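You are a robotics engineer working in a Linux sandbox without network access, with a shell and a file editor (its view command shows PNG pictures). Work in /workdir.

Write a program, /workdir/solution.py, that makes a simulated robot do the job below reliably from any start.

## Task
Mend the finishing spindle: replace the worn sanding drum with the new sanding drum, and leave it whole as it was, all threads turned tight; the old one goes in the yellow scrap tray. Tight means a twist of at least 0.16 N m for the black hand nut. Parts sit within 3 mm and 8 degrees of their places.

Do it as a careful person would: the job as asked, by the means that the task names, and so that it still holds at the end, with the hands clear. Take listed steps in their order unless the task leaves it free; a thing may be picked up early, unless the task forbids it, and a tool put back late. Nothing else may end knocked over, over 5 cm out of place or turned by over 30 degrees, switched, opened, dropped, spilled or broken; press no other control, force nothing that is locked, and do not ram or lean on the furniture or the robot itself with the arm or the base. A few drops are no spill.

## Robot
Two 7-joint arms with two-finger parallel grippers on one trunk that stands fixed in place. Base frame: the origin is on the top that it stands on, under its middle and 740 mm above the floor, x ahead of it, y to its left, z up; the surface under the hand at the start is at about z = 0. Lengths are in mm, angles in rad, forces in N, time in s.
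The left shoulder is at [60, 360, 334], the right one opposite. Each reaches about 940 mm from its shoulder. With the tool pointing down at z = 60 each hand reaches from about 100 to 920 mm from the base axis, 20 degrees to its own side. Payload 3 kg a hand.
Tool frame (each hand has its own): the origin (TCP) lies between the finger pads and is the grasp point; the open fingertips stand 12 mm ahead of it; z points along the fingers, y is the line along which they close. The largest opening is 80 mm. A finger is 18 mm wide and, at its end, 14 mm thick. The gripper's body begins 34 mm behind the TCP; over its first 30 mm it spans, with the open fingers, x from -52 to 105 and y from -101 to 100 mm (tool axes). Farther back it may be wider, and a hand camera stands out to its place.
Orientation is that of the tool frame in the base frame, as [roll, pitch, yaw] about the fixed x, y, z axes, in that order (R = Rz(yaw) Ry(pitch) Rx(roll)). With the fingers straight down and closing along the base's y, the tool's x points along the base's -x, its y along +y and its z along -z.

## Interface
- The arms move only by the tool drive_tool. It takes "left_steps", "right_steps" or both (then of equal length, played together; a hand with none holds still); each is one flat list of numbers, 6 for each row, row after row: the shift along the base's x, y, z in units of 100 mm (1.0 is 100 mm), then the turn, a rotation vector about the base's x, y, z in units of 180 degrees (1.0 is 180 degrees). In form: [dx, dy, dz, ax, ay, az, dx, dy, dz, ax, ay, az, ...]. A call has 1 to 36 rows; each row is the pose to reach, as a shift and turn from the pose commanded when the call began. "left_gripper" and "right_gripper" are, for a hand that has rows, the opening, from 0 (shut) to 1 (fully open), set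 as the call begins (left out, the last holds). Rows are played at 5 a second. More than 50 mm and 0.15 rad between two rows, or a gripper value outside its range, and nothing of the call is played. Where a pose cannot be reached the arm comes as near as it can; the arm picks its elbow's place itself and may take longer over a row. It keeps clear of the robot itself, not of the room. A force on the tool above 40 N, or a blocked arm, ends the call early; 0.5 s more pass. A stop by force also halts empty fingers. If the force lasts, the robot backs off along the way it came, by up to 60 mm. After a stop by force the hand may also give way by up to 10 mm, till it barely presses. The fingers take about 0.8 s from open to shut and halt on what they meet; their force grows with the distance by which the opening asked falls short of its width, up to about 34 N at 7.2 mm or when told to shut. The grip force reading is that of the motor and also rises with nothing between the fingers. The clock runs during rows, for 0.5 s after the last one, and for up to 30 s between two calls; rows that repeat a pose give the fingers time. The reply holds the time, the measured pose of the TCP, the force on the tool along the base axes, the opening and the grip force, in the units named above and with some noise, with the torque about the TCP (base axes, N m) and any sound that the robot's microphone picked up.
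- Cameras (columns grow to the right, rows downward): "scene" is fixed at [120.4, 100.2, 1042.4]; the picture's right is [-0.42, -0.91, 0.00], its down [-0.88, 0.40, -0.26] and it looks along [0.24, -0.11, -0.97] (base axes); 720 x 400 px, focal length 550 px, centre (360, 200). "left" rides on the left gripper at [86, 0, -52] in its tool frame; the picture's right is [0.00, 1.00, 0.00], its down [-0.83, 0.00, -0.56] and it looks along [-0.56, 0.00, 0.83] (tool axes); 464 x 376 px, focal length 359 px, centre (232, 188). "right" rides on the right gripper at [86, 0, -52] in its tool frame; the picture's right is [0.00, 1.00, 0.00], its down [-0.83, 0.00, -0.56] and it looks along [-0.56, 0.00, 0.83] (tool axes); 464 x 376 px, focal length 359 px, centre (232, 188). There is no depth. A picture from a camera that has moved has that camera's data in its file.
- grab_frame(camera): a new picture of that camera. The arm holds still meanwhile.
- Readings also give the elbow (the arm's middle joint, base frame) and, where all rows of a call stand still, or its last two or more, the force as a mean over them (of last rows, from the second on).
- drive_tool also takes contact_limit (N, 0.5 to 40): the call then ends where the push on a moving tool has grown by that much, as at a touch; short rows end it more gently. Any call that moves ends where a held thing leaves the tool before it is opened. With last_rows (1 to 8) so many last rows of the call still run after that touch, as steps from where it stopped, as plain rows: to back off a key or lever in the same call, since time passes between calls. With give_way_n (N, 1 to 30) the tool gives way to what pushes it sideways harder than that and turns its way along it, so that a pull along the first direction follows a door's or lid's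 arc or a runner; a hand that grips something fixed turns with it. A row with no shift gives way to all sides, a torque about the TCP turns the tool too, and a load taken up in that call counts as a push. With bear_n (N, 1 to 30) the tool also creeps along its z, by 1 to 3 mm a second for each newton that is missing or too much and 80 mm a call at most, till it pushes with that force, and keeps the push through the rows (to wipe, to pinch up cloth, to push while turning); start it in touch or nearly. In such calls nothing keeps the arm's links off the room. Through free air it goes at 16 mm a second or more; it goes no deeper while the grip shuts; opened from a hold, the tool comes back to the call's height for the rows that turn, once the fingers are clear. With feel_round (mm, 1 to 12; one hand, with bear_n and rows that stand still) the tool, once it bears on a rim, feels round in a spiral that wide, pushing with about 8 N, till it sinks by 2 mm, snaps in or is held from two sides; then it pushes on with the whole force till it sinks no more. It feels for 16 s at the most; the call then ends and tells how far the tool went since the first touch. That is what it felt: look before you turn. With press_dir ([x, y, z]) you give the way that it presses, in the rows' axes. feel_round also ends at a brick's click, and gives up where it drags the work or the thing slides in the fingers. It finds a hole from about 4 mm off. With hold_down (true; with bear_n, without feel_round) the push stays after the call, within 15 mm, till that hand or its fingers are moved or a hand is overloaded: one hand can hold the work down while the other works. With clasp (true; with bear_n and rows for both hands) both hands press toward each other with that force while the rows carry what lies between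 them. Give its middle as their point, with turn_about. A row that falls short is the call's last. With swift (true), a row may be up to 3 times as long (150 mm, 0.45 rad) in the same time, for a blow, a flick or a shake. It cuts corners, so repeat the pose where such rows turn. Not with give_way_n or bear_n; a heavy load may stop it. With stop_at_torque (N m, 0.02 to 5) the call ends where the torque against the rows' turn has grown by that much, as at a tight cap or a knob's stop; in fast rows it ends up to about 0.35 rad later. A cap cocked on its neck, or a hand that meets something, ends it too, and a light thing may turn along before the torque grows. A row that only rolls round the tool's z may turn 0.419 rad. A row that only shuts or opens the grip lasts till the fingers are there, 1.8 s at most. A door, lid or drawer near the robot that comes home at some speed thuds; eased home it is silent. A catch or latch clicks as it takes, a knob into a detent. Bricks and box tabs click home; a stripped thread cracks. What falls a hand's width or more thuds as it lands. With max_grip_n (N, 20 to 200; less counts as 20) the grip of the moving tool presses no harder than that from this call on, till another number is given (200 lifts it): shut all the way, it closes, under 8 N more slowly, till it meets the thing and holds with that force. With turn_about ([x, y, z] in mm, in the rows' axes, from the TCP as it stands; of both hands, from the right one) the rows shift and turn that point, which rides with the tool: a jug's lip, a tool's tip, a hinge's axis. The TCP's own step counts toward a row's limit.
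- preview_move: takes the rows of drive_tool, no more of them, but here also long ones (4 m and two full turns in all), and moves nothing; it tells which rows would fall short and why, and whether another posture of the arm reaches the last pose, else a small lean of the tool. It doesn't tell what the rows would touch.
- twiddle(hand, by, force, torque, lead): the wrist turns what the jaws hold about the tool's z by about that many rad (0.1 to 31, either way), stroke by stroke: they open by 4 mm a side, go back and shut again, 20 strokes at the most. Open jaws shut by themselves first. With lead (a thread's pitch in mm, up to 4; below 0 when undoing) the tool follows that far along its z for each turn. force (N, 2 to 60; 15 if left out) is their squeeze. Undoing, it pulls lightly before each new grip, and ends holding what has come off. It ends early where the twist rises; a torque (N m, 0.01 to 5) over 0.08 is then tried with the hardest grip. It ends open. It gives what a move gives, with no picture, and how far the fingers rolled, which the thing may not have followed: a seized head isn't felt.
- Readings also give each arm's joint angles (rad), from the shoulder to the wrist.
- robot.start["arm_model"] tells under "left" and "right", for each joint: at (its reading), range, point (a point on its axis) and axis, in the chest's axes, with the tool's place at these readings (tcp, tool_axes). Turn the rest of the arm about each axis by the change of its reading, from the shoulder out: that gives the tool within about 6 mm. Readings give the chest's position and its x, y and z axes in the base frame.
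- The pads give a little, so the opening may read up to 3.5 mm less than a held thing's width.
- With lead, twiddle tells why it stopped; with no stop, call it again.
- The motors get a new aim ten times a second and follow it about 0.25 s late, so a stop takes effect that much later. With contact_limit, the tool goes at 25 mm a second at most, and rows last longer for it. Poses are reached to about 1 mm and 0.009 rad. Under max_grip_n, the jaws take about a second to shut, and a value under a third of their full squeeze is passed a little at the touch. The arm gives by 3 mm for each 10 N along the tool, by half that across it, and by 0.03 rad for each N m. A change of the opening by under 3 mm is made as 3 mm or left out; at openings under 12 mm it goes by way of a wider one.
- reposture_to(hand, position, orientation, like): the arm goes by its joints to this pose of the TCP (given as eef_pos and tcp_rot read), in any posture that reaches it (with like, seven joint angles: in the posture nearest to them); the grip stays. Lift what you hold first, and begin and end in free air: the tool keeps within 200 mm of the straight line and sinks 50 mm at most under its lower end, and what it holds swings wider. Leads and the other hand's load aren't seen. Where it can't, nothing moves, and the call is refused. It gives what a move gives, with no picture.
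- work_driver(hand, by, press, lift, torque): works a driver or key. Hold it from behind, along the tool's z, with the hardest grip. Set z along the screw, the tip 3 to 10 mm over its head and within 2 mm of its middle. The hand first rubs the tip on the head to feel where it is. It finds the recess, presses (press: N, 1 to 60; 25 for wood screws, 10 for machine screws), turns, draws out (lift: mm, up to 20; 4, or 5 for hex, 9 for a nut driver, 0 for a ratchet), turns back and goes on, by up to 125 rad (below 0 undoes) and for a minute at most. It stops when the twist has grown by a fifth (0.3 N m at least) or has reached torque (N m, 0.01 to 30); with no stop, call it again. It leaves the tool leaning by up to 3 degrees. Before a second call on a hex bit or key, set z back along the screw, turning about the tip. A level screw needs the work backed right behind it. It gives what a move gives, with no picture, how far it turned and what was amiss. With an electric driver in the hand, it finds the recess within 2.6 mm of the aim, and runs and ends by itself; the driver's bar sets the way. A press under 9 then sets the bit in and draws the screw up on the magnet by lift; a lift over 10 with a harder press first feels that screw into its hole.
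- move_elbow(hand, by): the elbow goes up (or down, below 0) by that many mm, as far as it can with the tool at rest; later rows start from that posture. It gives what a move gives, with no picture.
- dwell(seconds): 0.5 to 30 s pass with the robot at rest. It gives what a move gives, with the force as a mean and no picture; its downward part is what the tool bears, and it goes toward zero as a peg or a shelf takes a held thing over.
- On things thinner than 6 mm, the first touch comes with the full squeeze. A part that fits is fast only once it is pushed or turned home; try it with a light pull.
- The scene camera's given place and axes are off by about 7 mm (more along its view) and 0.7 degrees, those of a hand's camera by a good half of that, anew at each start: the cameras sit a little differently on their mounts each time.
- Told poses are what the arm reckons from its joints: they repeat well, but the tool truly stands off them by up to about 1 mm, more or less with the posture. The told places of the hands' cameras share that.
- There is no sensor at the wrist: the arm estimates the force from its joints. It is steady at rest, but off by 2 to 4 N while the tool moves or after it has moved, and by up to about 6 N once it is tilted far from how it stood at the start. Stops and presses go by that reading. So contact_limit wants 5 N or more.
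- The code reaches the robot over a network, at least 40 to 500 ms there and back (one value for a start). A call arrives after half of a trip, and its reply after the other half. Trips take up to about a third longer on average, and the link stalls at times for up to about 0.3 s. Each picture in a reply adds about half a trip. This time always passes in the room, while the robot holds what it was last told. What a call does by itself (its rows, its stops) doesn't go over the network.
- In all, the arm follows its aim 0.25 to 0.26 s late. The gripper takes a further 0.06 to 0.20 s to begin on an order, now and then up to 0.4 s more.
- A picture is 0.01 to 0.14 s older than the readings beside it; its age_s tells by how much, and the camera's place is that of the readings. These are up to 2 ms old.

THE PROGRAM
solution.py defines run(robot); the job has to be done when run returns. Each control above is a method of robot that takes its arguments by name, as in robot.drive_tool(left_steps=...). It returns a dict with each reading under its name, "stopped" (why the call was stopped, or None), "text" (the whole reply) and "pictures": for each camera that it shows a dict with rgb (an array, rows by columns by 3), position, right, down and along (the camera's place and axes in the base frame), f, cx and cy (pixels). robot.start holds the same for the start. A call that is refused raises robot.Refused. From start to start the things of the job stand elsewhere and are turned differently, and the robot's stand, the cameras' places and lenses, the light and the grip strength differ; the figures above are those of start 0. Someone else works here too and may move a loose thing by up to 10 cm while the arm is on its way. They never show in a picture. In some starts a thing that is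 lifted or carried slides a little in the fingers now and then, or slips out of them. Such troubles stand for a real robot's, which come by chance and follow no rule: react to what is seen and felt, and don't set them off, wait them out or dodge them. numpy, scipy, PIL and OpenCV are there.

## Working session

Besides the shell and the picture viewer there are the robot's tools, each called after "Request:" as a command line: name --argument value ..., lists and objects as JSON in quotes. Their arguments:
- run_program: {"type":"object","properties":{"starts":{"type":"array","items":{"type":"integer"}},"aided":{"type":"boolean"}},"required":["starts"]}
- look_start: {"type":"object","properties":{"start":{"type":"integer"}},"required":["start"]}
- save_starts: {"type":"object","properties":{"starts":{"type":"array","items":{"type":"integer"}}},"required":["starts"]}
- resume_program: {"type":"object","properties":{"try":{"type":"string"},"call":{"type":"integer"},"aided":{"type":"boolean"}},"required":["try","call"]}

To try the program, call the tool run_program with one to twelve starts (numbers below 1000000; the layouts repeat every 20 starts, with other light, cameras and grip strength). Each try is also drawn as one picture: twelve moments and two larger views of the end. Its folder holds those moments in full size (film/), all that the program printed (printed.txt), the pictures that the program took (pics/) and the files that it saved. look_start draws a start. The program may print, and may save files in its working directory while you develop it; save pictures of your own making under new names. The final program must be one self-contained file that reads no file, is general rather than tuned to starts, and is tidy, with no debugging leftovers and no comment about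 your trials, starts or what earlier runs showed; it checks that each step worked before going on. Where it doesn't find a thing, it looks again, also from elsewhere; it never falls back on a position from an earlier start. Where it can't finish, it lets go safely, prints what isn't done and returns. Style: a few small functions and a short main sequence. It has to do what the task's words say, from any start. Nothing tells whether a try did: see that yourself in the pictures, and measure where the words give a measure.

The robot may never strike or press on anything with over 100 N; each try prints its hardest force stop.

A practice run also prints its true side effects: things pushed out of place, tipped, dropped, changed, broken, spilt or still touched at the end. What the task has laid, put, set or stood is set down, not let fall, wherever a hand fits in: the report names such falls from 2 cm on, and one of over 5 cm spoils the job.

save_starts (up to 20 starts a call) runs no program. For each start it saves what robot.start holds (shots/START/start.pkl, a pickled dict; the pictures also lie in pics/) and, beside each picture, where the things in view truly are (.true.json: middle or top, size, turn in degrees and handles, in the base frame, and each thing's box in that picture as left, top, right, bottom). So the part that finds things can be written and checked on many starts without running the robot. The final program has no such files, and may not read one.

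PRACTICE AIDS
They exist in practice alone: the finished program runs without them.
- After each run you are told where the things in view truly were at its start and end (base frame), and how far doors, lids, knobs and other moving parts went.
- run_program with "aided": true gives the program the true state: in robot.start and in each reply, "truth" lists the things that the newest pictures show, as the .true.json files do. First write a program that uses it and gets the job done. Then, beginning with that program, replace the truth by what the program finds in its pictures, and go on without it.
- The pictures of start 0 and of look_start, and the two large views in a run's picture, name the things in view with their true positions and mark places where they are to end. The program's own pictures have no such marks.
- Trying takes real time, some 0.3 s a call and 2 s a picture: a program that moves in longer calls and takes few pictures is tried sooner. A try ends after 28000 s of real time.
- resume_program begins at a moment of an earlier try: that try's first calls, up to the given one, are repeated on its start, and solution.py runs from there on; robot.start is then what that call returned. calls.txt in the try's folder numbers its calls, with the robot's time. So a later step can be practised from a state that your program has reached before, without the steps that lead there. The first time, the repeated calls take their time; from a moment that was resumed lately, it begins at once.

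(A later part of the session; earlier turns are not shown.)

```bash
cd /workdir && wc -l dev/sol.py && sed -n 1,420p dev/sol.py
```

```text
834 dev/sol.py
"""Mend the finishing spindle: swap the worn sanding drum for the new one.

Nut, flange and wheel are gripped from above, the spacer and the drums from the side. The right
hand takes the wheel, which waits too near the left shoulder; the left hand does the rest. Things
are found by fitting their outlines to pictures from the hand's camera.
Lengths are in mm. The place of a thing is its foot, the middle of its underside.
"""
from contextlib import suppress
from dataclasses import dataclass, replace

import cv2
import numpy as np
from scipy.spatial.transform import Rotation

BEYOND, ABOVE, LEANING, SIDE = 114, 90, 58, 38   # degrees by which the fingers dip below level in a grip


@dataclass(frozen=True)
class Thing:
    name: str
    colour: str            # of its top face
    radius: float          # of that face, over the corners if it has any
    wall: tuple            # heights above the foot of the lower and upper edge of that face's wall
    bore: float = 0
    corners: int = 0
    oblong: float = 1      # short side over long side
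    brim: float = 0        # radius of a wider body below
    seat: float = 0        # height of the foot on the spindle
    top_grip: float = 0    # height of the TCP above the foot in a grip from above
    side_grip: float = 0   # the same from the side, for what sits too deep on the shaft for that
    rest: tuple = (0, 0)   # where it waits on the board, from the spindle
    flank: str = ""        # colour of the wall, if it can come to lie on that
    lying: bool = False
    dips: tuple = ((ABOVE, ABOVE), (LEANING, LEANING), (SIDE, SIDE))   # grips and releases that leave it upright

    def narrowest(self):
        return 2 * self.radius * self.oblong * (np.cos(np.pi / self.corners) if self.corners else 1)

    def reach(self):
        return max(self.radius, self.brim)

    def fallen(self):
        """The part's other shapes: on its wall it is an oblong from above; upside down, the nut shows its collar."""
        radius, length = self.narrowest() / 2, self.wall[1] - self.wall[0]
        if self.flank:
            yield replace(self, colour=self.flank, radius=radius * 2 ** 0.5, wall=(radius, radius), bore=0, corners=4,
                          oblong=length / (2 * radius), top_grip=radius + 4, side_grip=radius + 5, rest=WORN.rest, lying=True,
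                          dips=((LEANING, BEYOND), (ABOVE, ABOVE if self is NUT else SIDE), (SIDE, BEYOND)))
        if self is NUT:
            yield replace(self, colour="yellow", radius=11, wall=(15, 20), corners=0, top_grip=14, side_grip=17,
                          rest=(60, 140), dips=((SIDE, BEYOND), (ABOVE, ABOVE), (LEANING, LEANING)))


NUT = Thing("hand nut", "dark", 18, (5, 20), 5, corners=8, seat=131, top_grip=19, rest=(112, 215), flank="dark")
FLANGE = Thing("flange", "grey", 20, (0, 8), 6.4, seat=122, top_grip=13.5, rest=(112, 135))
WHEEL = Thing("brush wheel", "wood", 21, (26, 36), 6.2, brim=47.5, seat=86, top_grip=39, rest=(-118, -20),
              dips=Thing.dips[:2])
SPACER = Thing("spacer", "yellow", 13.7, (0, 14), 7, seat=72, top_grip=14, side_grip=16.5, rest=(45, 105),
               flank="yellow")
WORN = Thing("worn drum", "dark", 27.5, (0, 34), 6.2, seat=38, top_grip=30, side_grip=28, rest=(45, 180), flank="grey")
NEW = replace(WORN, name="new drum", flank="red")
TIP = Thing("shaft's tip", "steel", 4.1, (0, 1), seat=141, top_grip=15, side_grip=15)
TRAY = Thing("scrap tray", "yellow", 90, (0, 26), corners=4, oblong=0.92)
STAND = Thing("spindle stand", "dark", 105, (0, 12), corners=4, oblong=0.87)

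STEPS = [(NUT, "rest"), (FLANGE, "rest"), (WHEEL, "rest"), (SPACER, "rest"), (WORN, "tray"),
         (NEW, "spindle"), (SPACER, "spindle"), (WHEEL, "spindle"), (FLANGE, "spindle"), (NUT, "spindle")]

BOARD_Z, BOARD_HALF = 12, (140, 260)
PLATE_Z, PLATE_HALF = 24, (65, 75)
LEAFLET_X, LEAFLET_UP = 158, (-0.81, 0, 0.59)   # its lower edge, from the spindle; the normal of its face
THREAD_Z, PITCH = 140, 1.5                # where the nut meets its thread; the thread's pitch
TIGHT, LOOSEN = 0.35, 0.9                 # N m
CRUISE_Z = 200                            # at this height of the TCP any load clears the spindle
ROBOT_POSTS = [(15, 0, 60, 999), (60, 360, 100, 999), (60, -360, 100, 999)]   # x, y, radius, top
GAP_Y = 80                                # from here on to the left, the hand is clear of the mast
LOOKOUT = np.array([380.0, 50.0, 380.0])
WRIST, FOLDED = 200, 300                  # from the TCP back to the wrist; its least distance from the shoulder
FAINT, LIKELY, CLEAR = 0.45, 0.6, 0.75    # degrees of likeness
TRIES, BUMPS = 16, 6                      # for a step; for a hand in the whole job

# Tests on log brightness, log red/green and log green/blue, all taken relative to the board.
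COLOURS = {
    "dark": lambda light, red, yellow: (light < -0.5) & (yellow < -0.06) & (-0.22 < red) & (red < 0.15),
    "grey": lambda light, red, yellow: (light > -0.7) & (yellow < -0.08) & (abs(red) < 0.22),
    "red": lambda light, red, yellow: red > 0.4,
    "steel": lambda light, red, yellow: (light > -0.6) & (yellow < -0.1),
    "yellow": lambda light, red, yellow: (yellow + light.clip(0) > 0.25) & (red < 0.35) | (light > 0.2),
    "wood": lambda light, red, yellow: (red > 0.04) & (red < 0.4) & (yellow > -0.08),
}


class Setback(Exception):
    """A step went wrong in a way that another try can mend."""


class Failure(Exception):
    """The job cannot go on."""


# ---------------------------------------------------------------- geometry

def pointing(heading, dip):
    """Tool axes with the fingers along a heading, dipped below level (degrees), camera on top."""
    return Rotation.from_euler("yz", [90 + dip, heading], degrees=True).as_matrix() * [-1, -1, 1]


def downward(yaw=0.0):
    return pointing(180 + yaw, ABOVE)


UP = np.array([0.0, 0.0, 1.0])
OVERVIEW = pointing(180, 62)
SIDEWAYS = pointing(-100, SIDE)


def span(reach, step):
    return np.arange(-reach, reach + step / 2, step)


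def grid(*axes):
    return np.stack(np.meshgrid(*axes, indexing="ij"), -1).reshape(-1, len(axes))


def patch(reach, step):
    return grid(span(reach, step), span(reach, step), [0])


def spokes(count, first=0.0):
    angles = first + np.arange(count) * 2 * np.pi / count
    return np.c_[np.cos(angles), np.sin(angles), np.zeros(count)]


def apart(a, b):
    """Distance as seen from above."""
    return np.linalg.norm(a[..., :2] - b[..., :2], axis=-1)


def at_height(place, z):
    return np.array([place[0], place[1], z])


def grasp(thing, turn):
    """From a thing's foot to the TCP that holds it; leaning fingers reach lower with their corners."""
    lean = at_height(turn[:, 2], 0)
    if turn is SIDEWAYS and thing.side_grip:
        return thing.side_grip * UP - 4 * lean
    return (thing.top_grip + min(3, 7 * np.linalg.norm(lean))) * UP


def hover(thing, turn):
    """From a thing's foot to the TCP that has it in the middle of the picture."""
    return np.array([-22.0, 0.0, 180.0]) if thing is TRAY else grasp(thing, turn) - 58 * turn[:, 2]


def opening_for(thing):
    return float(np.clip(2 * thing.radius + 20, 48, 76))


def gripper_points(opening):
    """Points on the fingers, body, camera and wrist, in the tool frame."""
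    half = opening / 2
    return np.vstack([grid([-9, 9], [-half - 14, -half, half, half + 14], [12]),
                      grid([-9, 9], [-half - 30, half + 30], [-18]),
                      grid([-22, 0, 22], span(100, 10), [-34]),
                      grid([-31, 31], span(100, 10), np.arange(-110, -40, 10)),
                      grid([-52, 60, 84, 108], [-15, 0, 15], [-40]),
                      *(55 * spokes(12) + (0, 0, z) for z in np.arange(-240, -100, 20))])


# ---------------------------------------------------------------- seeing

def log_colours(rgb):
    r, g, b = cv2.split(np.log(cv2.GaussianBlur(np.float32(rgb), (0, 0), 0.9) + 6))
    return np.dstack([(r + g + b) / 3, r - g, g - b])


def board_colour(rgb):
    """The board is the brightest large surface in the near half of an overview."""
    colours = log_colours(rgb[:len(rgb) // 2]).reshape(-1, 3)
    return np.median(colours[colours[:, 0] > np.percentile(colours[:, 0], 65)], axis=0)


@dataclass
class View:
    """A picture in log colours, with the place and axes of its camera."""
    image: np.ndarray
    focal: float
    centre: np.ndarray
    place: np.ndarray
    axes: np.ndarray

    def pixels(self, points):
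        seen = (points - self.place) @ self.axes.T
        return np.float32(self.centre + self.focal * seen[..., :2] / np.maximum(seen[..., 2:], 1))

    def colours(self, points):
        return cv2.remap(self.image, self.pixels(points), None, cv2.INTER_LINEAR, borderValue=(np.nan,) * 3)

    def shows(self, colour, points):
        return COLOURS[colour](*np.moveaxis(self.colours(points), -1, 0))

    def change(self, points, across):
        return np.nan_to_num(self.colours(points + across) - self.colours(points - across))

    def contrast(self, points, across):
        return np.linalg.norm(self.change(points, across) * [1, 1.5, 1.5], axis=-1)


def fit_mount(view, opening):
    """The camera's true place and axes in the tool frame, from the edges of the dark finger pads."""
    points, outward = [], []
    for side in (-1, 1):
        for along in np.linspace(0, 1, 8):
            points += [[9, side * (opening / 2 + 3.5 + 4.5 * along), 9],
                       [9, side * (opening / 2 + 9), 10.5 * along - 3.5]]
            outward += [[0, 0, 1.5], [0, side, 0]]
    middle = np.mean(points, axis=0)
    swept = np.radians(np.cross(view.axes[2], points - middle))
    error = np.zeros(4)
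    for reach, step, roll, gap in ((15, 1, 0, 0.9), (1.6, 0.4, 1.6, 0.5), (0.4, 0.1, 0.4, 0.35)):
        errors = error + grid(*[span(reach, step)] * 2, span(2 * reach, 2 * step), span(roll, 2 * step))
        edges = points - errors[:, None, :3] @ view.axes - errors[:, None, 3:] * swept
        rises = view.change(edges, gap * np.array(outward))[..., 0]
        best = np.tanh(2 * gap * rises).mean(1).argmax()
        error = errors[best]
    if (rises[best] > 0.15).mean() < 0.75:
        return None
    roll = Rotation.from_rotvec(np.radians(error[3]) * view.axes[2])
    return middle + roll.apply(view.place + error[:3] @ view.axes - middle), roll.apply(view.axes)


def outlines(thing):
    """The rim of a thing's top face and its outward normals, for each way it may be turned."""
    if not thing.corners:
        return [(thing.radius * spokes(32), spokes(32))]
    half = np.pi / thing.corners
    rays, normals = spokes(32, np.pi / 32 - half), spokes(thing.corners).repeat(32 // thing.corners, axis=0)
    rim = thing.radius * np.cos(half) * rays / (rays * normals).sum(1, keepdims=True) * (thing.oblong, 1, 1)
    if thing.lying:
        rim[:, 2] = np.sqrt(np.abs(thing.wall[1] ** 2 - rim[:, 1] ** 2))
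    angles = np.arange(0, 180 if thing.oblong < 1 else 360 / thing.corners, 5)
    return [(turn.apply(rim), turn.apply(normals)) for turn in Rotation.from_rotvec(np.radians(angles[:, None]) * UP)]


def silhouette(view, thing, feet, rim, normals):
    points = feet[:, None] + rim
    wall_shows = ((view.place - points) * normals).sum(-1, keepdims=True) > 0
    return points + np.where(wall_shows, thing.wall[0] - 2 * rim[:, 2:], thing.wall[1]) * UP


def likeness(view, thing, feet, rim, normals):
    """From 0 to 1 for each foot: face and brim have their colours and the silhouette stands out.
    Off the shaft the bore must show, too, and the face's colour must end at the silhouette."""
    tops, gap = feet[:, None] + thing.wall[1] * UP, (1 + thing.radius / 8) * normals
    coloured = view.shows(thing.colour, tops + rim * np.resize([0.65, 0.8], (32, 1)))
    if thing.brim:
        coloured &= view.shows("dark", feet[:, None] + 0.85 * thing.brim * normals + thing.wall[0] * UP)
    edge = silhouette(view, thing, feet, rim, normals)
    score = coloured.mean(1) * np.tanh(5 * view.contrast(edge, gap)).mean(1)
    spill = view.shows(thing.colour, edge + 1.5 * gap).mean(1)
    if not thing.bore:
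        return score * (1 - spill) ** 2 if thing.lying else score
    bore = np.tanh(4 * view.contrast(tops + 0.35 * rim[::4], 0.35 * rim[::4])).mean(1)
    return score * np.where(feet[:, 2] > PLATE_Z, 1, (0.4 + 0.6 * bore) * (1 - 0.6 * spill))


def sharpness(view, thing, feet, rim, normals):
    """For each foot, how exactly rim, silhouette and bore lie on edges of the picture."""
    tops = feet[:, None] + thing.wall[1] * UP
    across = 1.5 * np.linalg.norm(tops[0] - view.place) / view.focal * normals
    edges = [tops + rim, silhouette(view, thing, feet, rim, normals)]
    if thing.bore:
        edges.append(tops + rim * thing.bore / thing.radius)
    return sum(np.sqrt(view.contrast(edge, across) + 0.05).mean(1) for edge in edges)


def best_foot(rate, view, thing, feet):
    scores = np.max([rate(view, thing, feet, *outline) for outline in outlines(thing)], axis=0)
    return feet[scores.argmax()], scores.max()


def locate(view, thing, feet):
    """The thing's exact foot near the likeliest of these feet, and how much it looks like the thing."""
    foot, score = best_foot(likeness, view, thing, feet)
    reach = 4 + thing.radius / 8
    for reach, step in ((reach, reach / 12), (0.7, 0.1)):
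        foot, _ = best_foot(sharpness, view, thing, foot + patch(reach, step))
    return foot, score


def recognise(view, thing, feet):
    """As locate, but tells the shape too: a fallen one only if that is clear and the upright one is not."""
    finds, loose = [(*locate(view, thing, feet), thing)], feet[feet[:, 2] <= PLATE_Z]
    if finds[0][1] < CLEAR and len(loose):
        fallen = [(*locate(view, shape, loose), shape) for shape in thing.fallen()]
        finds += [find for find in fallen if find[1] > CLEAR]
    return max(finds, key=lambda find: find[1])


# ---------------------------------------------------------------- a hand and its camera

class Hand:
    def __init__(self, robot, name):
        self.robot, self.name = robot, name
        self.load, self.dip, self.tint, self.bumps = None, ABOVE, None, 0
        self.read(robot.start)
        picture, model = robot.start["pictures"][name], robot.start["arm_model"][name]
        self.mount = ((picture["position"] - self.place) @ self.turn,
                      np.array([picture["right"], picture["down"], picture["along"]]) @ self.turn)
        self.optics = picture["f"], np.array([picture["cx"], picture["cy"]]) - 0.5
        self.easy_posture = robot.start[f"{name}_joint angles"]
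        self.shoulder = np.array(model["point"][0])
        self.roll_sense = np.sign(np.dot(model["axis"][6], model["tool_axes"][2]))

    def read(self, reply):
        self.place = np.array(reply[f"{self.name}_eef_pos"], float)
        self.turn = Rotation.from_euler("xyz", reply[f"{self.name}_tcp_rot"]).as_matrix()
        self.opening, self.squeeze = reply[f"{self.name}_grip_width"], reply[f"{self.name}_grip_force"]
        self.roll = reply[f"{self.name}_joint angles"][6]
        return reply.get("stopped")

    def holds(self, part):
        return self.squeeze > 8 and self.opening > part.narrowest() - 7

    def drive(self, rows, **options):
        return self.read(self.robot.drive_tool(**{f"{self.name}_steps": np.ravel(rows).tolist()}, **options))

    def grip(self, opening):
        self.load = None
        self.drive(np.zeros(6), **{f"{self.name}_gripper": opening / 80}, max_grip_n=30)

    def twiddle(self, sense, torque):
        """Turn the nut along its thread till something ends it; tells what did."""
        start = self.place[2]
        for _ in range(8):
            stopped = self.read(self.robot.twiddle(hand=self.name, by=20 * sense, force=20, torque=torque,
                                                   lead=PITCH * sense))
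            if stopped or abs(self.place[2] - start) > 15:
                break
        return stopped or ""

    def swing_and_roll(self, turn):
        """Split a change of orientation so that the wrist rolls the way its joint has room for."""
        swing = Rotation.align_vectors([turn[:, 2]], [self.turn[:, 2]])[0]
        rest = (swing.as_matrix() @ self.turn).T @ turn
        rolls = np.arctan2(rest[1, 0], rest[0, 0]) + np.array([0, -2, 2]) * np.pi
        roll = min(rolls, key=lambda roll: abs(self.roll + self.roll_sense * roll - self.easy_posture[6]))
        return swing.as_rotvec(), roll * self.turn[:, 2]

    def go(self, place, turn, step=35, **options):
        """One straight move; tells why it was stopped, if it was."""
        shift, (swing, roll) = place - self.place, self.swing_and_roll(turn)
        count = int(min(34, max(np.linalg.norm(shift) / step, np.linalg.norm([swing, roll]) / 0.14))) + 1
        shares = np.minimum(np.arange(1, count + 2) / count, 1)[:, None]
        turns = Rotation.from_rotvec(shares * swing) * Rotation.from_rotvec(shares * roll)
        stopped = self.drive(np.c_[shares * shift / 100, turns.as_rotvec() / np.pi], **options)
        if self.load and not self.holds(self.load):
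            self.load = None
            raise Setback("it slipped out of the fingers")
        return stopped

    def move(self, place, turn, within=3.0, **options):
        for _ in range(2):
            stopped = self.go(place, turn, **options)
            if stopped:
                self.bumps += 1
                raise (Setback if self.bumps <= BUMPS else Failure)(f"the {self.name} hand met something")
            if np.linalg.norm(self.place - place) < within:
                return
        if np.linalg.norm(self.place - place) > 8:
            raise Failure(f"the {self.name} hand cannot reach {place.round()}")

    def rise(self, step=35):
        if self.place[2] < CRUISE_Z - 3:
            self.move(at_height(self.place, CRUISE_Z), self.turn, step=step)

    def travel(self, place, turn):
        """Up, across and warily down, unless the hand is all but there."""
        if apart(place, self.place) > 20 or np.abs(turn - self.turn).max() > 0.1:
            self.rise()
            if place[2] < CRUISE_Z:
                self.move(at_height(place, CRUISE_Z), turn)
        self.move(place, turn, within=0.5, **({"contact_limit": 15} if place[2] < CRUISE_Z else {}))

    def lower(self, z, force):
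        """Lower the load, slowly at last, till it bears on something; tells how far above z that is."""
        for _ in range(9):
            before = self.place[2]
            goal, step = (z + 8, 4) if before > z + 11 else (z - 14, 1.5)
            touched = self.go(at_height(self.place, goal), self.turn, step=step, contact_limit=force)
            if self.place[2] < z + 2 or touched and (before - self.place[2] < 0.7 or "its limit" in touched):
                break
        return self.place[2] - z

    def unwind(self):
        """High up and empty-handed, bring back the elbow, which wanders in a long run of moves."""
        if not self.load:
            with suppress(self.robot.Refused):
                angles = Rotation.from_matrix(self.turn).as_euler("xyz")
                self.read(self.robot.reposture_to(hand=self.name, position=self.place.tolist(),
                                                  orientation=angles.tolist(), like=list(self.easy_posture)))

    def withdraw(self, middle):
        """Wait high up beside the work, out of the other hand's way."""
        side = np.sign(self.shoulder[1])
        waiting = np.array([400, middle[1] + side * 560, 380])
        if apart(waiting, self.place) > 30:
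            self.travel(np.array([420, side * 300, 380]), downward())
            self.move(waiting, downward(side * 20))
            self.unwind()

    def picture(self):
        return self.robot.grab_frame(camera=self.name)["pictures"][self.name]["rgb"]

    def look(self):
        """A view in the base frame, with the fingers blanked out."""
        view = View(log_colours(self.picture()) - self.tint, *self.optics,
                    self.place + self.turn @ self.mount[0], self.mount[1] @ self.turn.T)
        tips = self.place + grid([9], [2.5 - self.opening / 2, self.opening / 2 - 2.5], [10.5]) @ self.turn.T
```

```bash
cd /workdir && sed -n 420,860p dev/sol.py
```

```text
        tips = self.place + grid([9], [2.5 - self.opening / 2, self.opening / 2 - 2.5], [10.5]) @ self.turn.T
        (u0, v0), (u1, v1) = view.pixels(tips).astype(int).clip(0)
        view.image[v0:, :u0] = view.image[v1:, u1:] = np.nan
        return view

    def calibrate(self):
        """Learn how the camera sits and how it renders the board, from a few overviews."""
        self.grip(60)
        pictures = []
        for shift in grid([0, -50], [50, 0, -50], [0]):
            self.travel(LOOKOUT + shift, OVERVIEW)
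            pictures.append(self.picture())
            brightest = View(log_colours(np.max(pictures, axis=0)), *self.optics, *self.mount)
            mount = len(pictures) >= 3 and fit_mount(brightest, self.opening)
            if mount:
                self.mount, self.tint = mount, np.median([board_colour(rgb) for rgb in pictures], axis=0)
                return
        raise Failure(f"the {self.name} camera does not see its own fingers")


# ---------------------------------------------------------------- what is where

class Bench:
    def __init__(self):
        self.axis = LOOKOUT
        self.feet, self.tipped = {}, {}

    def threaded(self, foot):
        return foot[2] > PLATE_Z and apart(foot, self.axis) < 16

    def on_shaft(self, thing):
        return thing in self.feet and self.threaded(self.feet[thing])

    def set_axis(self, place):
        for thing in filter(self.on_shaft, self.feet):
            self.feet[thing] = at_height(place, self.feet[thing][2])
        self.axis = at_height(place, 0)

    def note(self, thing, foot, tipped=False):
        self.feet[thing], self.tipped[thing] = foot if self.threaded(foot) else self.grounded(foot), tipped
        if self.on_shaft(thing):
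            self.set_axis(foot)

    def grounded(self, places):
        """These places let down onto wheel, drum, plate, board or table; things lean where the board ends."""
        off = np.abs(places[..., :2] - self.axis[:2])
        z = np.where((off < PLATE_HALF).all(-1), PLATE_Z, BOARD_Z * np.clip(1 - (off - BOARD_HALF).max(-1) / 35, 0, 1))
        for part in filter(self.on_shaft, (WORN, NEW, WHEEL)):
            z = np.where(apart(places, self.axis) < part.reach(), part.seat + part.wall[0 if part.brim else 1], z)
        return places * [1, 1, 0] + z[..., None] * UP

    def may_lie(self, thing, places):
        """The feet that a lost thing can have: under these places, but not inside another thing, or on the shaft."""
        feet = self.grounded(places[places[:, 0] < self.axis[0] + LEAFLET_X])
        feet = feet[self.room(feet + (thing.radius + 5) * UP, thing, TRAY, STAND) > thing.radius - 10]
        if thing.seat and self.room(self.mouth(thing)[None], thing, TIP) > -3:
            return np.vstack([feet, self.mouth(thing) + patch(4, 2)])
        return feet

    def mouth(self, part):
        """Where a part comes to lie if it is slid over the shaft."""
        return at_height(self.axis, THREAD_Z if part is NUT else part.seat)

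    def room(self, points, *ignored):
        """For each point, its distance from the robot and from all things but the ignored."""
        posts = np.array(ROBOT_POSTS + [(*foot[:2], max(thing.reach(), 12), foot[2] + thing.wall[1])
                                        for thing, foot in self.feet.items() if thing not in ignored])
        room = np.maximum(apart(points[:, None], posts) - posts[:, 2], points[:, 2:] - posts[:, 3]).min(1)
        off_plate = (np.abs(points - self.axis) - (*PLATE_HALF, PLATE_Z)).max(1)
        off_leaflet = (points - self.axis - (LEAFLET_X, 0, 0)) @ LEAFLET_UP
        return room if STAND in ignored else np.min([room, off_plate, off_leaflet], axis=0)

    def hand_room(self, part, foot, turn):
        """The least room that the hand has on its way in to grip the part."""
        points = foot + gripper_points(opening_for(part)) @ turn.T
        way = np.linspace(hover(part, turn), grasp(part, turn), 3)
        in_tray = apart(foot, self.feet[TRAY]) < 30
        return self.room(np.vstack(points + way[:, None]), part, TRAY if in_tray else None).min()

    def free(self, part, feet):
        """For each foot, whether the part would stand flat on the board there and touch nothing."""
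        return (feet[:, 2] == BOARD_Z) & (self.room(feet, part) > part.reach() + 4)

    def rest(self, part, dip=ABOVE):
        """A free place on the board near where this part is meant to wait, rather further out than in."""
        wish = self.axis + (*part.rest, 0)
        if part.name == WHEEL.name:
            wish[1] = max(wish[1], GAP_Y)
        feet = self.grounded(wish + patch(90, 15))
        for foot in sorted(feet[self.free(part, feet)], key=lambda foot: apart(foot, wish) - 0.6 * foot[0]):
            if self.hand_room(part, foot, SIDEWAYS if part.side_grip or dip == SIDE else downward()) > 0:
                return foot
        raise Failure(f"there is no room to put the {part.name} down")

    def where(self, part):
        if self.on_shaft(part):
            return "spindle"
        if self.tipped[part]:
            return "astray"
        if apart(self.feet[part], self.feet[TRAY]) < 45:
            return "tray"
        return "rest" if apart(self.feet[part], self.rest(part)) < 20 else "astray"

    def askew(self, part):
        """Whether a part has tipped over or may be leaning on something."""
        if self.where(part) in ("spindle", "rest"):
            return False
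        return self.tipped[part] or not self.free(part, self.feet[part][None])[0]


# ---------------------------------------------------------------- finding things

def overlook(hand, near):
    """A view from high above, as near over this place as the arm goes with ease."""
    side = hand.shoulder[1]
    hand.travel(np.clip(near, (260, side - 510, LOOKOUT[2]), (400, side + 510, LOOKOUT[2])), OVERVIEW)
    hand.unwind()
    return hand.look()


def search(hand, bench, thing, near, least=FAINT):
    """Find a thing around this place, then further afield; tells its foot and whether it is tipped."""
    finds = []
    for shift in grid([0, -80], [0, -150, 150], [0]):
        view, step = overlook(hand, near + shift), max(4, thing.radius / 10)
        places = at_height(hand.place, BOARD_Z) + grid(span(240, step), span(280, step), [0])
        finds.append(recognise(view, thing, places if thing is STAND else bench.may_lie(thing, places)))
        foot, score, shape = max(finds, key=lambda find: find[1])
        if score > CLEAR:
            break
    if score < least:
        raise Failure(f"the {thing.name} is nowhere to be seen")
    return foot, shape is not thing


def survey(hand, bench):
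    bench.set_axis(search(hand, bench, STAND, LOOKOUT)[0])
    for thing in (WORN, SPACER, WHEEL, FLANGE, TIP, NUT):
        bench.note(thing, at_height(bench.axis, thing.seat))
    for thing in (TRAY, NEW):
        bench.note(thing, *search(hand, bench, thing, bench.axis + (-40, -120, 0)))


def review(hand, bench, near):
    """Check that the loose things around a place are still where they were; search for those that are not."""
    view = overlook(hand, near)
    for thing, foot in list(bench.feet.items()):
        if apart(foot, near) < 200 and not bench.on_shaft(thing):
            if best_foot(likeness, view, thing, foot + patch(8, 2))[1] < LIKELY:
                with suppress(Failure):
                    bench.note(thing, *search(hand, bench, thing, foot, least=CLEAR))


def ease(hand, bench, part, foot, turn):
    """How much room hand and arm have for this grip; below 0 they are cramped."""
    folding = apart(foot - WRIST * turn[:, 2], hand.shoulder) - FOLDED
    return min(bench.hand_room(part, foot, turn), folding, 10)


def stance(hand, bench, part, foot, dip):
    """The easiest orientation for a grip at this dip."""
    if dip == SIDE or part is TRAY:
        return downward() if part is TRAY else SIDEWAYS
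    reach = foot - hand.shoulder
    yaws = [yaw for yaw in span(180, 10) if abs(yaw - np.degrees(np.arctan2(reach[1], reach[0]))) < 100]
    yaw = max(yaws, key=lambda yaw: ease(hand, bench, part, foot, pointing(180 + yaw, dip)) - abs(yaw) / 25)
    return pointing(180 + yaw, dip)


def easiest_dip(hand, bench, part, *feet):
    """From above, unless the hand has to lean to hold the part at one of these places."""
    return max((ABOVE, LEANING), key=lambda dip: min(
        0, *(ease(hand, bench, part, foot, stance(hand, bench, part, foot, dip)) for foot in feet)))


def sight(hand, bench, thing, dip=ABOVE):
    """Measure a thing's place from close by. False if it had gone and had to be searched for."""
    foot = bench.feet[thing]
    turn = stance(hand, bench, thing, foot, dip)
    hand.travel(foot + hover(thing, turn), turn)
    before_plate = thing.side_grip and bench.on_shaft(thing)    # there the plate's edge could pass for a drum's
    seen, score, shape = recognise(hand.look(), thing, foot + patch(6 if before_plate else 16, 2))
    if shape is thing and score > FAINT and apart(seen, foot) < 15:
        bench.note(thing, seen)
        return True
    if bench.on_shaft(thing):
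        stand, _ = search(hand, bench, STAND, foot)
        if apart(stand, bench.axis) > 12:
            bench.set_axis(stand)
            return False
    bench.note(thing, *search(hand, bench, thing, foot))
    return False


def sight_spindle(hand, bench, dip):
    """Measure the spindle's axis by the topmost part on it, or by the bare shaft."""
    parts = [part for part in (NUT, FLANGE, WHEEL, SPACER, NEW) if bench.on_shaft(part)]
    if not sight(hand, bench, parts[0] if parts else TIP, dip):
        raise Setback("the spindle was not where it had been")


def sight_askew(hand, part, foot):
    """Measure a part from straight above, where its height does not matter; tells shape, foot and heading."""
    view = overlook(hand, foot + (60, 0, 0))
    foot, score, shape = recognise(view, part, foot + patch(16, 2))
    if score < FAINT:
        raise Setback("it was not where it had been")
    _, normals = max(outlines(shape), key=lambda outline: sharpness(view, shape, foot[None], *outline)[0])
    return shape, foot, np.degrees(np.arctan2(normals[0, 1], normals[0, 0]))


# ---------------------------------------------------------------- handling parts

def screw_tight(hand, bench):
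    """The nut is home only if the twist rises after it has run down the whole thread."""
    hand.load, start = None, hand.place[2]
    tight = "twist" in hand.twiddle(1, TIGHT)
    z = THREAD_Z - (start - hand.place[2])
    if not tight or z > NUT.seat + 2.5:
        bench.note(NUT, at_height(bench.axis, np.clip(z, NUT.seat, THREAD_Z - PITCH)))
        raise Setback("it did not draw tight on its seat")
    bench.note(NUT, at_height(bench.axis, NUT.seat))


def seize(hand, part, foot, turn, slack=0):
    """Grip a part. The fingers may come down on something beside it by up to slack before they are there."""
    place = foot + grasp(part, turn)
    hand.travel(foot + hover(part, turn), turn)
    try:
        hand.move(place, turn, within=0.5, step=8, contact_limit=8)
    except Setback:
        if np.linalg.norm(hand.place - place) >= slack:
            raise
    hand.grip(0)
    if not hand.holds(part):
        raise Setback("the fingers missed it")


def pick_up(hand, bench, part, dip):
    foot = bench.feet[part]
    if not bench.on_shaft(part) and bench.hand_room(part, foot, stance(hand, bench, part, foot, dip)) < -4:
        raise Failure(f"there is no room for the hand at the {part.name}")
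    if not sight(hand, bench, part, dip):
        raise Setback("it was not where it had been")
    foot = bench.feet[part]
    seize(hand, part, foot, stance(hand, bench, part, foot, dip))
    threaded = part is NUT and PLATE_Z < foot[2] < THREAD_Z
    if threaded and "come off" not in hand.twiddle(-1, LOOSEN):
        raise Setback("it did not come off its thread")
    hand.load, hand.dip = part, dip
    del bench.feet[part]
    hand.rise(step=12)


def set_down(hand, bench, part, foot=None):
    """Stand the load at this place, else at its rest."""
    foot = bench.rest(hand.load, hand.dip) if foot is None else foot
    turn = stance(hand, bench, hand.load, foot, hand.dip)
    place = foot + grasp(hand.load, turn)
    hand.travel(place + 40 * UP, turn)
    if hand.lower(place[2], 6) > 18:
        raise Setback("it did not come to stand where it should")
    hand.grip(opening_for(part) - 8)
    bench.note(part, foot)
    sight(hand, bench, part, min(hand.dip, ABOVE))


def righting_grips(hand, bench, shape, foot, heading):
    """Orientations for a grip, each with the dip for the release; those that stand the part up come first."""
    if not shape.lying:
        return [(stance(hand, bench, shape, foot, dip), release) for dip, release in shape.dips]
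    grips = [(pointing(heading + yaw + side, dip), release)
             for yaw in (0, -20, 20, 90, 70, 110) for dip, release in shape.dips for side in (0, 180)]
    return [(turn, release) for turn, release in grips if turn[:2, 0] @ (hand.shoulder - foot)[:2] > 0]


def retrieve(hand, bench, part):
    """Take a part that is askew to a free place, tipping it toward upright if there is room for such a grip."""
    shape, foot, heading = sight_askew(hand, part, bench.feet.pop(part))
    turn, release = max(righting_grips(hand, bench, shape, foot, heading),
                        key=lambda grip: min(2, ease(hand, bench, shape, foot, grip[0])))
    if bench.hand_room(shape, foot + 10 * UP, turn) < -4:
        raise Failure(f"there is no room for the hand at the {part.name}")
    hand.grip(opening_for(part) + 5)
    seize(hand, shape, foot, turn, slack=14)
    hand.load, hand.dip = shape, release
    hand.rise(step=12)
    set_down(hand, bench, part)


def slide_on(hand, bench):
    """Lower the load over the shaft; if it catches on the way, feel round for the bore."""
    part, foot = hand.load, bench.mouth(hand.load)
    turn = stance(hand, bench, part, foot, hand.dip)
    place = foot + grasp(part, turn)
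    hand.travel(at_height(place, CRUISE_Z), turn)
    force = 7 if part is NUT else 10
    gap = hand.lower(place[2], force)
    if gap > 12:
        hand.drive(np.zeros(12), bear_n=8, feel_round=3, press_dir=[0, 0, -1])
        gap = hand.lower(place[2], force)
    if not -4 < gap < 12:
        raise Setback("it did not go down onto its seat")
    bench.note(part, foot)
    if part is NUT:
        screw_tight(hand, bench)
    hand.grip(opening_for(part))
    sight(hand, bench, part, hand.dip)


def scrap(hand, bench):
    sight(hand, bench, TRAY)
    set_down(hand, bench, hand.load, bench.feet[TRAY] + 4 * UP)
    sight(hand, bench, TRAY)


def hop(hand, bench, part, goal):
    """One pick and place toward the goal; the way to and from the spindle leads over the part's rest."""
    hand.grip(opening_for(part))
    review(hand, bench, bench.rest(part))
    if bench.askew(part):
        return retrieve(hand, bench, part)
    at_spindle = bench.on_shaft(part) or goal == "spindle" and bench.where(part) == "rest"
    if bench.on_shaft(part) or goal == "spindle" and not at_spindle:
        goal = "rest"
    if at_spindle:
        dip = SIDE if part.side_grip else ABOVE
    else:
        dip = easiest_dip(hand, bench, part, bench.feet[part], bench.feet[TRAY] if goal == "tray" else bench.rest(part))
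    if goal == "spindle":
        sight_spindle(hand, bench, dip)
    pick_up(hand, bench, part, dip)
    if goal == "spindle":
        slide_on(hand, bench)
    elif goal == "tray":
        scrap(hand, bench)
    else:
        set_down(hand, bench, part)


def recover(hand, bench, part):
    """After a setback: put down what is still held, rise with an open hand, and find what has fallen."""
    if hand.load:
        with suppress(Setback):
            hand.rise(step=12)
            set_down(hand, bench, part)
    if hand.load:
        raise Failure(f"the {part.name} could not be put down")
    hand.grip(opening_for(part))
    hand.rise()
    if part not in bench.feet:
        bench.note(part, *search(hand, bench, part, hand.place))


def bring(hand, bench, part, goal):
    """Move a part till it has been set down and seen at its goal: "rest", "tray" or "spindle"."""
    for _ in range(TRIES):
        try:
            hop(hand, bench, part, goal)
            if bench.where(part) == goal:
                return
        except Setback as setback:
            print(f"{part.name}: {setback}; trying again")
            recover(hand, bench, part)
    raise Failure(f"the {part.name} did not get to the {goal}")


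def let_go(hand, bench):
    """Lower what is held, at a free place if the hand can get there; open the hand and take it away."""
    if hand.load:
        with suppress(Failure, Setback):
            foot = bench.rest(hand.load, hand.dip)
            hand.travel(at_height(foot, CRUISE_Z), stance(hand, bench, hand.load, foot, hand.dip))
    if hand.load:
        with suppress(Setback):
            hand.lower(hand.load.top_grip, 6)
    hand.grip(80)
    hand.withdraw(bench.axis)


# ---------------------------------------------------------------- the job

def take_over(hand, other, bench):
    other.withdraw(bench.axis)
    if hand.tint is None:
        hand.calibrate()


def mend(left, right, bench, steps):
    """Work off the steps, taking each from the list when it is done."""
    take_over(left, right, bench)
    survey(left, bench)
    while steps:
        part, goal = steps[0]
        hand, other = (right, left) if part is WHEEL else (left, right)
        take_over(hand, other, bench)
        bring(hand, bench, part, goal)
        del steps[0]
        if part is NUT and not steps:
            for thing in (TRAY, WORN):
                sight(left, bench, thing)
            if bench.where(WORN) != "tray":
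                steps.append((WORN, "tray"))


def run(robot):
    left, right, bench, steps = Hand(robot, "left"), Hand(robot, "right"), Bench(), list(STEPS)
    try:
        mend(left, right, bench, steps)
        print("The new drum is fitted, the nut is tight and the worn drum is in the scrap tray.")
    except (Failure, Setback, robot.Refused) as trouble:
        print(f"Stopped: {trouble}. Not done:", ", ".join(f"{part.name} to the {goal}" for part, goal in steps))
    for hand in (left, right):
        with suppress(Failure, Setback, robot.Refused):
            let_go(hand, bench)
```

```bash
cd /workdir && cat dev/ed.py; cat dev/lab.sh; echo ------; cat dev/ev11.py; echo -----; cat dev/ev10.py; ls dev
```

```text
class Ed:
    def __init__(e,p='/workdir/dev/sol.py'): e.p=p; e.s=open(p).read()
    def rep(e,a,b,n=1):
        assert e.s.count(a)==n,(a,e.s.count(a)); e.s=e.s.replace(a,b)
    def between(e,a,b,new):
        i=e.s.index(a); j=e.s.index(b,i); e.s=e.s[:i]+new+e.s[j:]
    def save(e): open(e.p,'w').write(e.s)
#!/bin/bash
cd /workdir; cat dev/sol.py dev/wrap.py <(sed "s/@PLAN@/$1/" dev/lab.py) > solution.py; python3 -m py_compile solution.py
------
import sys,os; sys.path.insert(0,'/workdir/dev')
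from ev5 import *
def parts(view,thing,feet,rim,normals):
    tops, gap = feet[:, None] + thing.wall[1] * UP, (1 + thing.radius / 8) * normals
    coloured = view.shows(thing.colour, tops + rim * np.resize([0.65, 0.8], (32, 1)))
    if thing.brim: coloured &= view.shows("dark", feet[:, None] + 0.85 * thing.brim * normals + thing.wall[0] * UP)
    edge = silhouette(view, thing, feet, rim, normals)
    score = coloured.mean(1) * np.tanh(5 * view.contrast(edge, gap)).mean(1)
    spill = view.shows(thing.colour, edge + 1.5 * gap).mean(1)
    B = np.tanh(4 * view.contrast(tops + 0.35 * rim[::4], 0.35 * rim[::4]))
    sh=feet[:,2]>=thing.seat; dk=feet[:,2]>=PLATE_Z; sp=1-.6*spill
    b1=np.where(sh,1,.4+.6*B.mean(1)); b2=np.where(sh,1,.4+.6*B.min(1))
    return np.array([score*b1*np.where(sh,1,sp), score*b1*np.where(dk,1,sp), score*b2*np.where(dk,1,sp), score*b2*np.where(sh,1,1-.25*spill)])
def ev(r,every=7):
    out=[]; n=0; cnt=defaultdict(int)
    if not os.path.exists(r+'/shots.pkl'): return out
    for i,s,v,now,known in shots(r):
        if 'axis' not in known or s['p'][2]<350: continue
        n+=1
        b=Bench(); b.axis=known['axis']; b.feet={k:at_height(b.axis,k.seat) for k in (WORN,SPACER,TIP)}; b.feet.update({k:f for k,f in known.items() if k!='axis'})
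        for th in (NUT,FLANGE,WHEEL,SPACER,WORN,NEW):
            if (th is WHEEL)!=(s['arm']=='right') or th not in known: continue
            t=[t for t in s['truth'] or [] if t['name']==NM[th]]
            top=[p for p in (NUT,FLANGE,WHEEL,SPACER,NEW,WORN) if b.on_shaft(p)]
            nxt={NUT:[FLANGE],FLANGE:[WHEEL],WHEEL:[SPACER],SPACER:[NEW,WORN]}.get(th,[None])
            if (top[0] if top else None) not in nxt: continue
            bb=Bench(); bb.axis=b.axis; bb.feet={k:f for k,f in b.feet.items() if k is not th}
            feet=bb.may_lie(th,at_height(s['p'],12)+grid(span(240,4),span(280,4),[0]))
            rate=lambda F: np.max([parts(v,th,F,*o) for o in outlines(th)],0)
            if t and inview(v,th,now[th]) and (t[0]['tilt']<45 or t[0]['tilt']>135 and th is not NUT):
                kind='free' if bb.free(th,bb.grounded(now[th])[None])[0] else 'ledge' if now[th][2]>60 else 'crowded'
                key=(th.name,tuple((now[th]/8).round())); cnt[key]+=1
                own=feet[apart(feet,now[th])<12]
                if cnt[key]<=4: out.append((th.name,kind,rate(own).max(1) if len(own) else np.zeros(4),r[-12:],i,[(now[th]-b.axis).round()]*4))
            if n%every==0:
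                F=feet[np.linalg.norm(v.pixels(feet+th.wall[1]*UP)-v.pixels(known[th]+th.wall[1]*UP),axis=1)>th.radius+5]
                F=F[v.shows(th.colour,(F+th.wall[1]*UP+(.7*th.radius,0,0))[:,None])[:,0]]
                if len(F): S=rate(F); out.append((th.name,'FALSE',S.max(1),r[-12:],i,(F[S.argmax(1)]-b.axis).round()))
    return out
if __name__=='__main__':
    from multiprocessing import Pool
    R=sorted(sum((glob.glob('/workdir/runs/'+a) for a in sys.argv[1:]),[]))
    res=defaultdict(list)
    for o in Pool(2).map(ev,R,1):
        for x in o: res[x[:2]].append(x[2:])
    for k in sorted(res):
        L=res[k]; A=np.array([x[0] for x in L]); j=A[:,2].argmax() if k[1]=='FALSE' else A[:,2].argmin()
        print(k,len(L),*(np.percentile(A,q,axis=0) for q in ((50,95,100) if k[1]=='FALSE' else (50,10,0))),L[j][1:3],L[j][3][2])
-----
import sys,os; sys.path.insert(0,'/workdir/dev')
from ev5 import *
for r in sorted(sum((glob.glob('/workdir/runs/'+a) for a in sys.argv[1:]),[])):
    if not os.path.exists(r+'/shots.pkl'): continue
    seen=defaultdict(list)
    for i,s,v,now,known in shots(r):
        if s['p'][2]<350 or 'axis' not in known: continue
        b=Bench(); b.axis=known['axis']
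        for t in s['truth'] or []:
            th=[k for k,n in NM.items() if n==t['name'] and k.flank]
            if not th or not 75<t['tilt']<105: continue
            th=th[0]; c=np.array(t['centre'])
            if not inview(v,th,now[th]): continue
            feet=b.grounded(c)+patch(12,4)+(1,1,0)
            seen[(th.name,tuple(((c-b.axis)/10).round().astype(int).tolist()))].append((round(best_foot(likeness,v,th,feet)[1].item(),2),round(best_foot(likeness,v,th.on_side(),feet)[1].item(),2)))
    for k,L in seen.items(): print(r[-12:],k,L[:5])
__pycache__
a1.py
a2.py
base.py
build.sh
col.py
dims.py
ds.py
e1.py
e10.py
e2.py
e3.py
e4.py
e5.py
e6.py
e7.py
e8.py
e9.py
ed.py
ev.py
ev10.py
ev11.py
ev2.py
ev3.py
ev4.py
ev5.py
ev6.py
ev7.py
ev8.py
ev9.py
faults.py
faults2.py
kin.py
lab.py
lab.sh
mk.sh
mont.py
ov.py
plan.py
plan2.py
pr.sh
pr2.py
sh.py
show.py
show2.py
sol.py
sol_v048.py
sol_v052.py
sol_v1.py
sum.sh
t1.py
t2.py
t8.py
tail.sh
v1.py
vis.py
wrap.py
```

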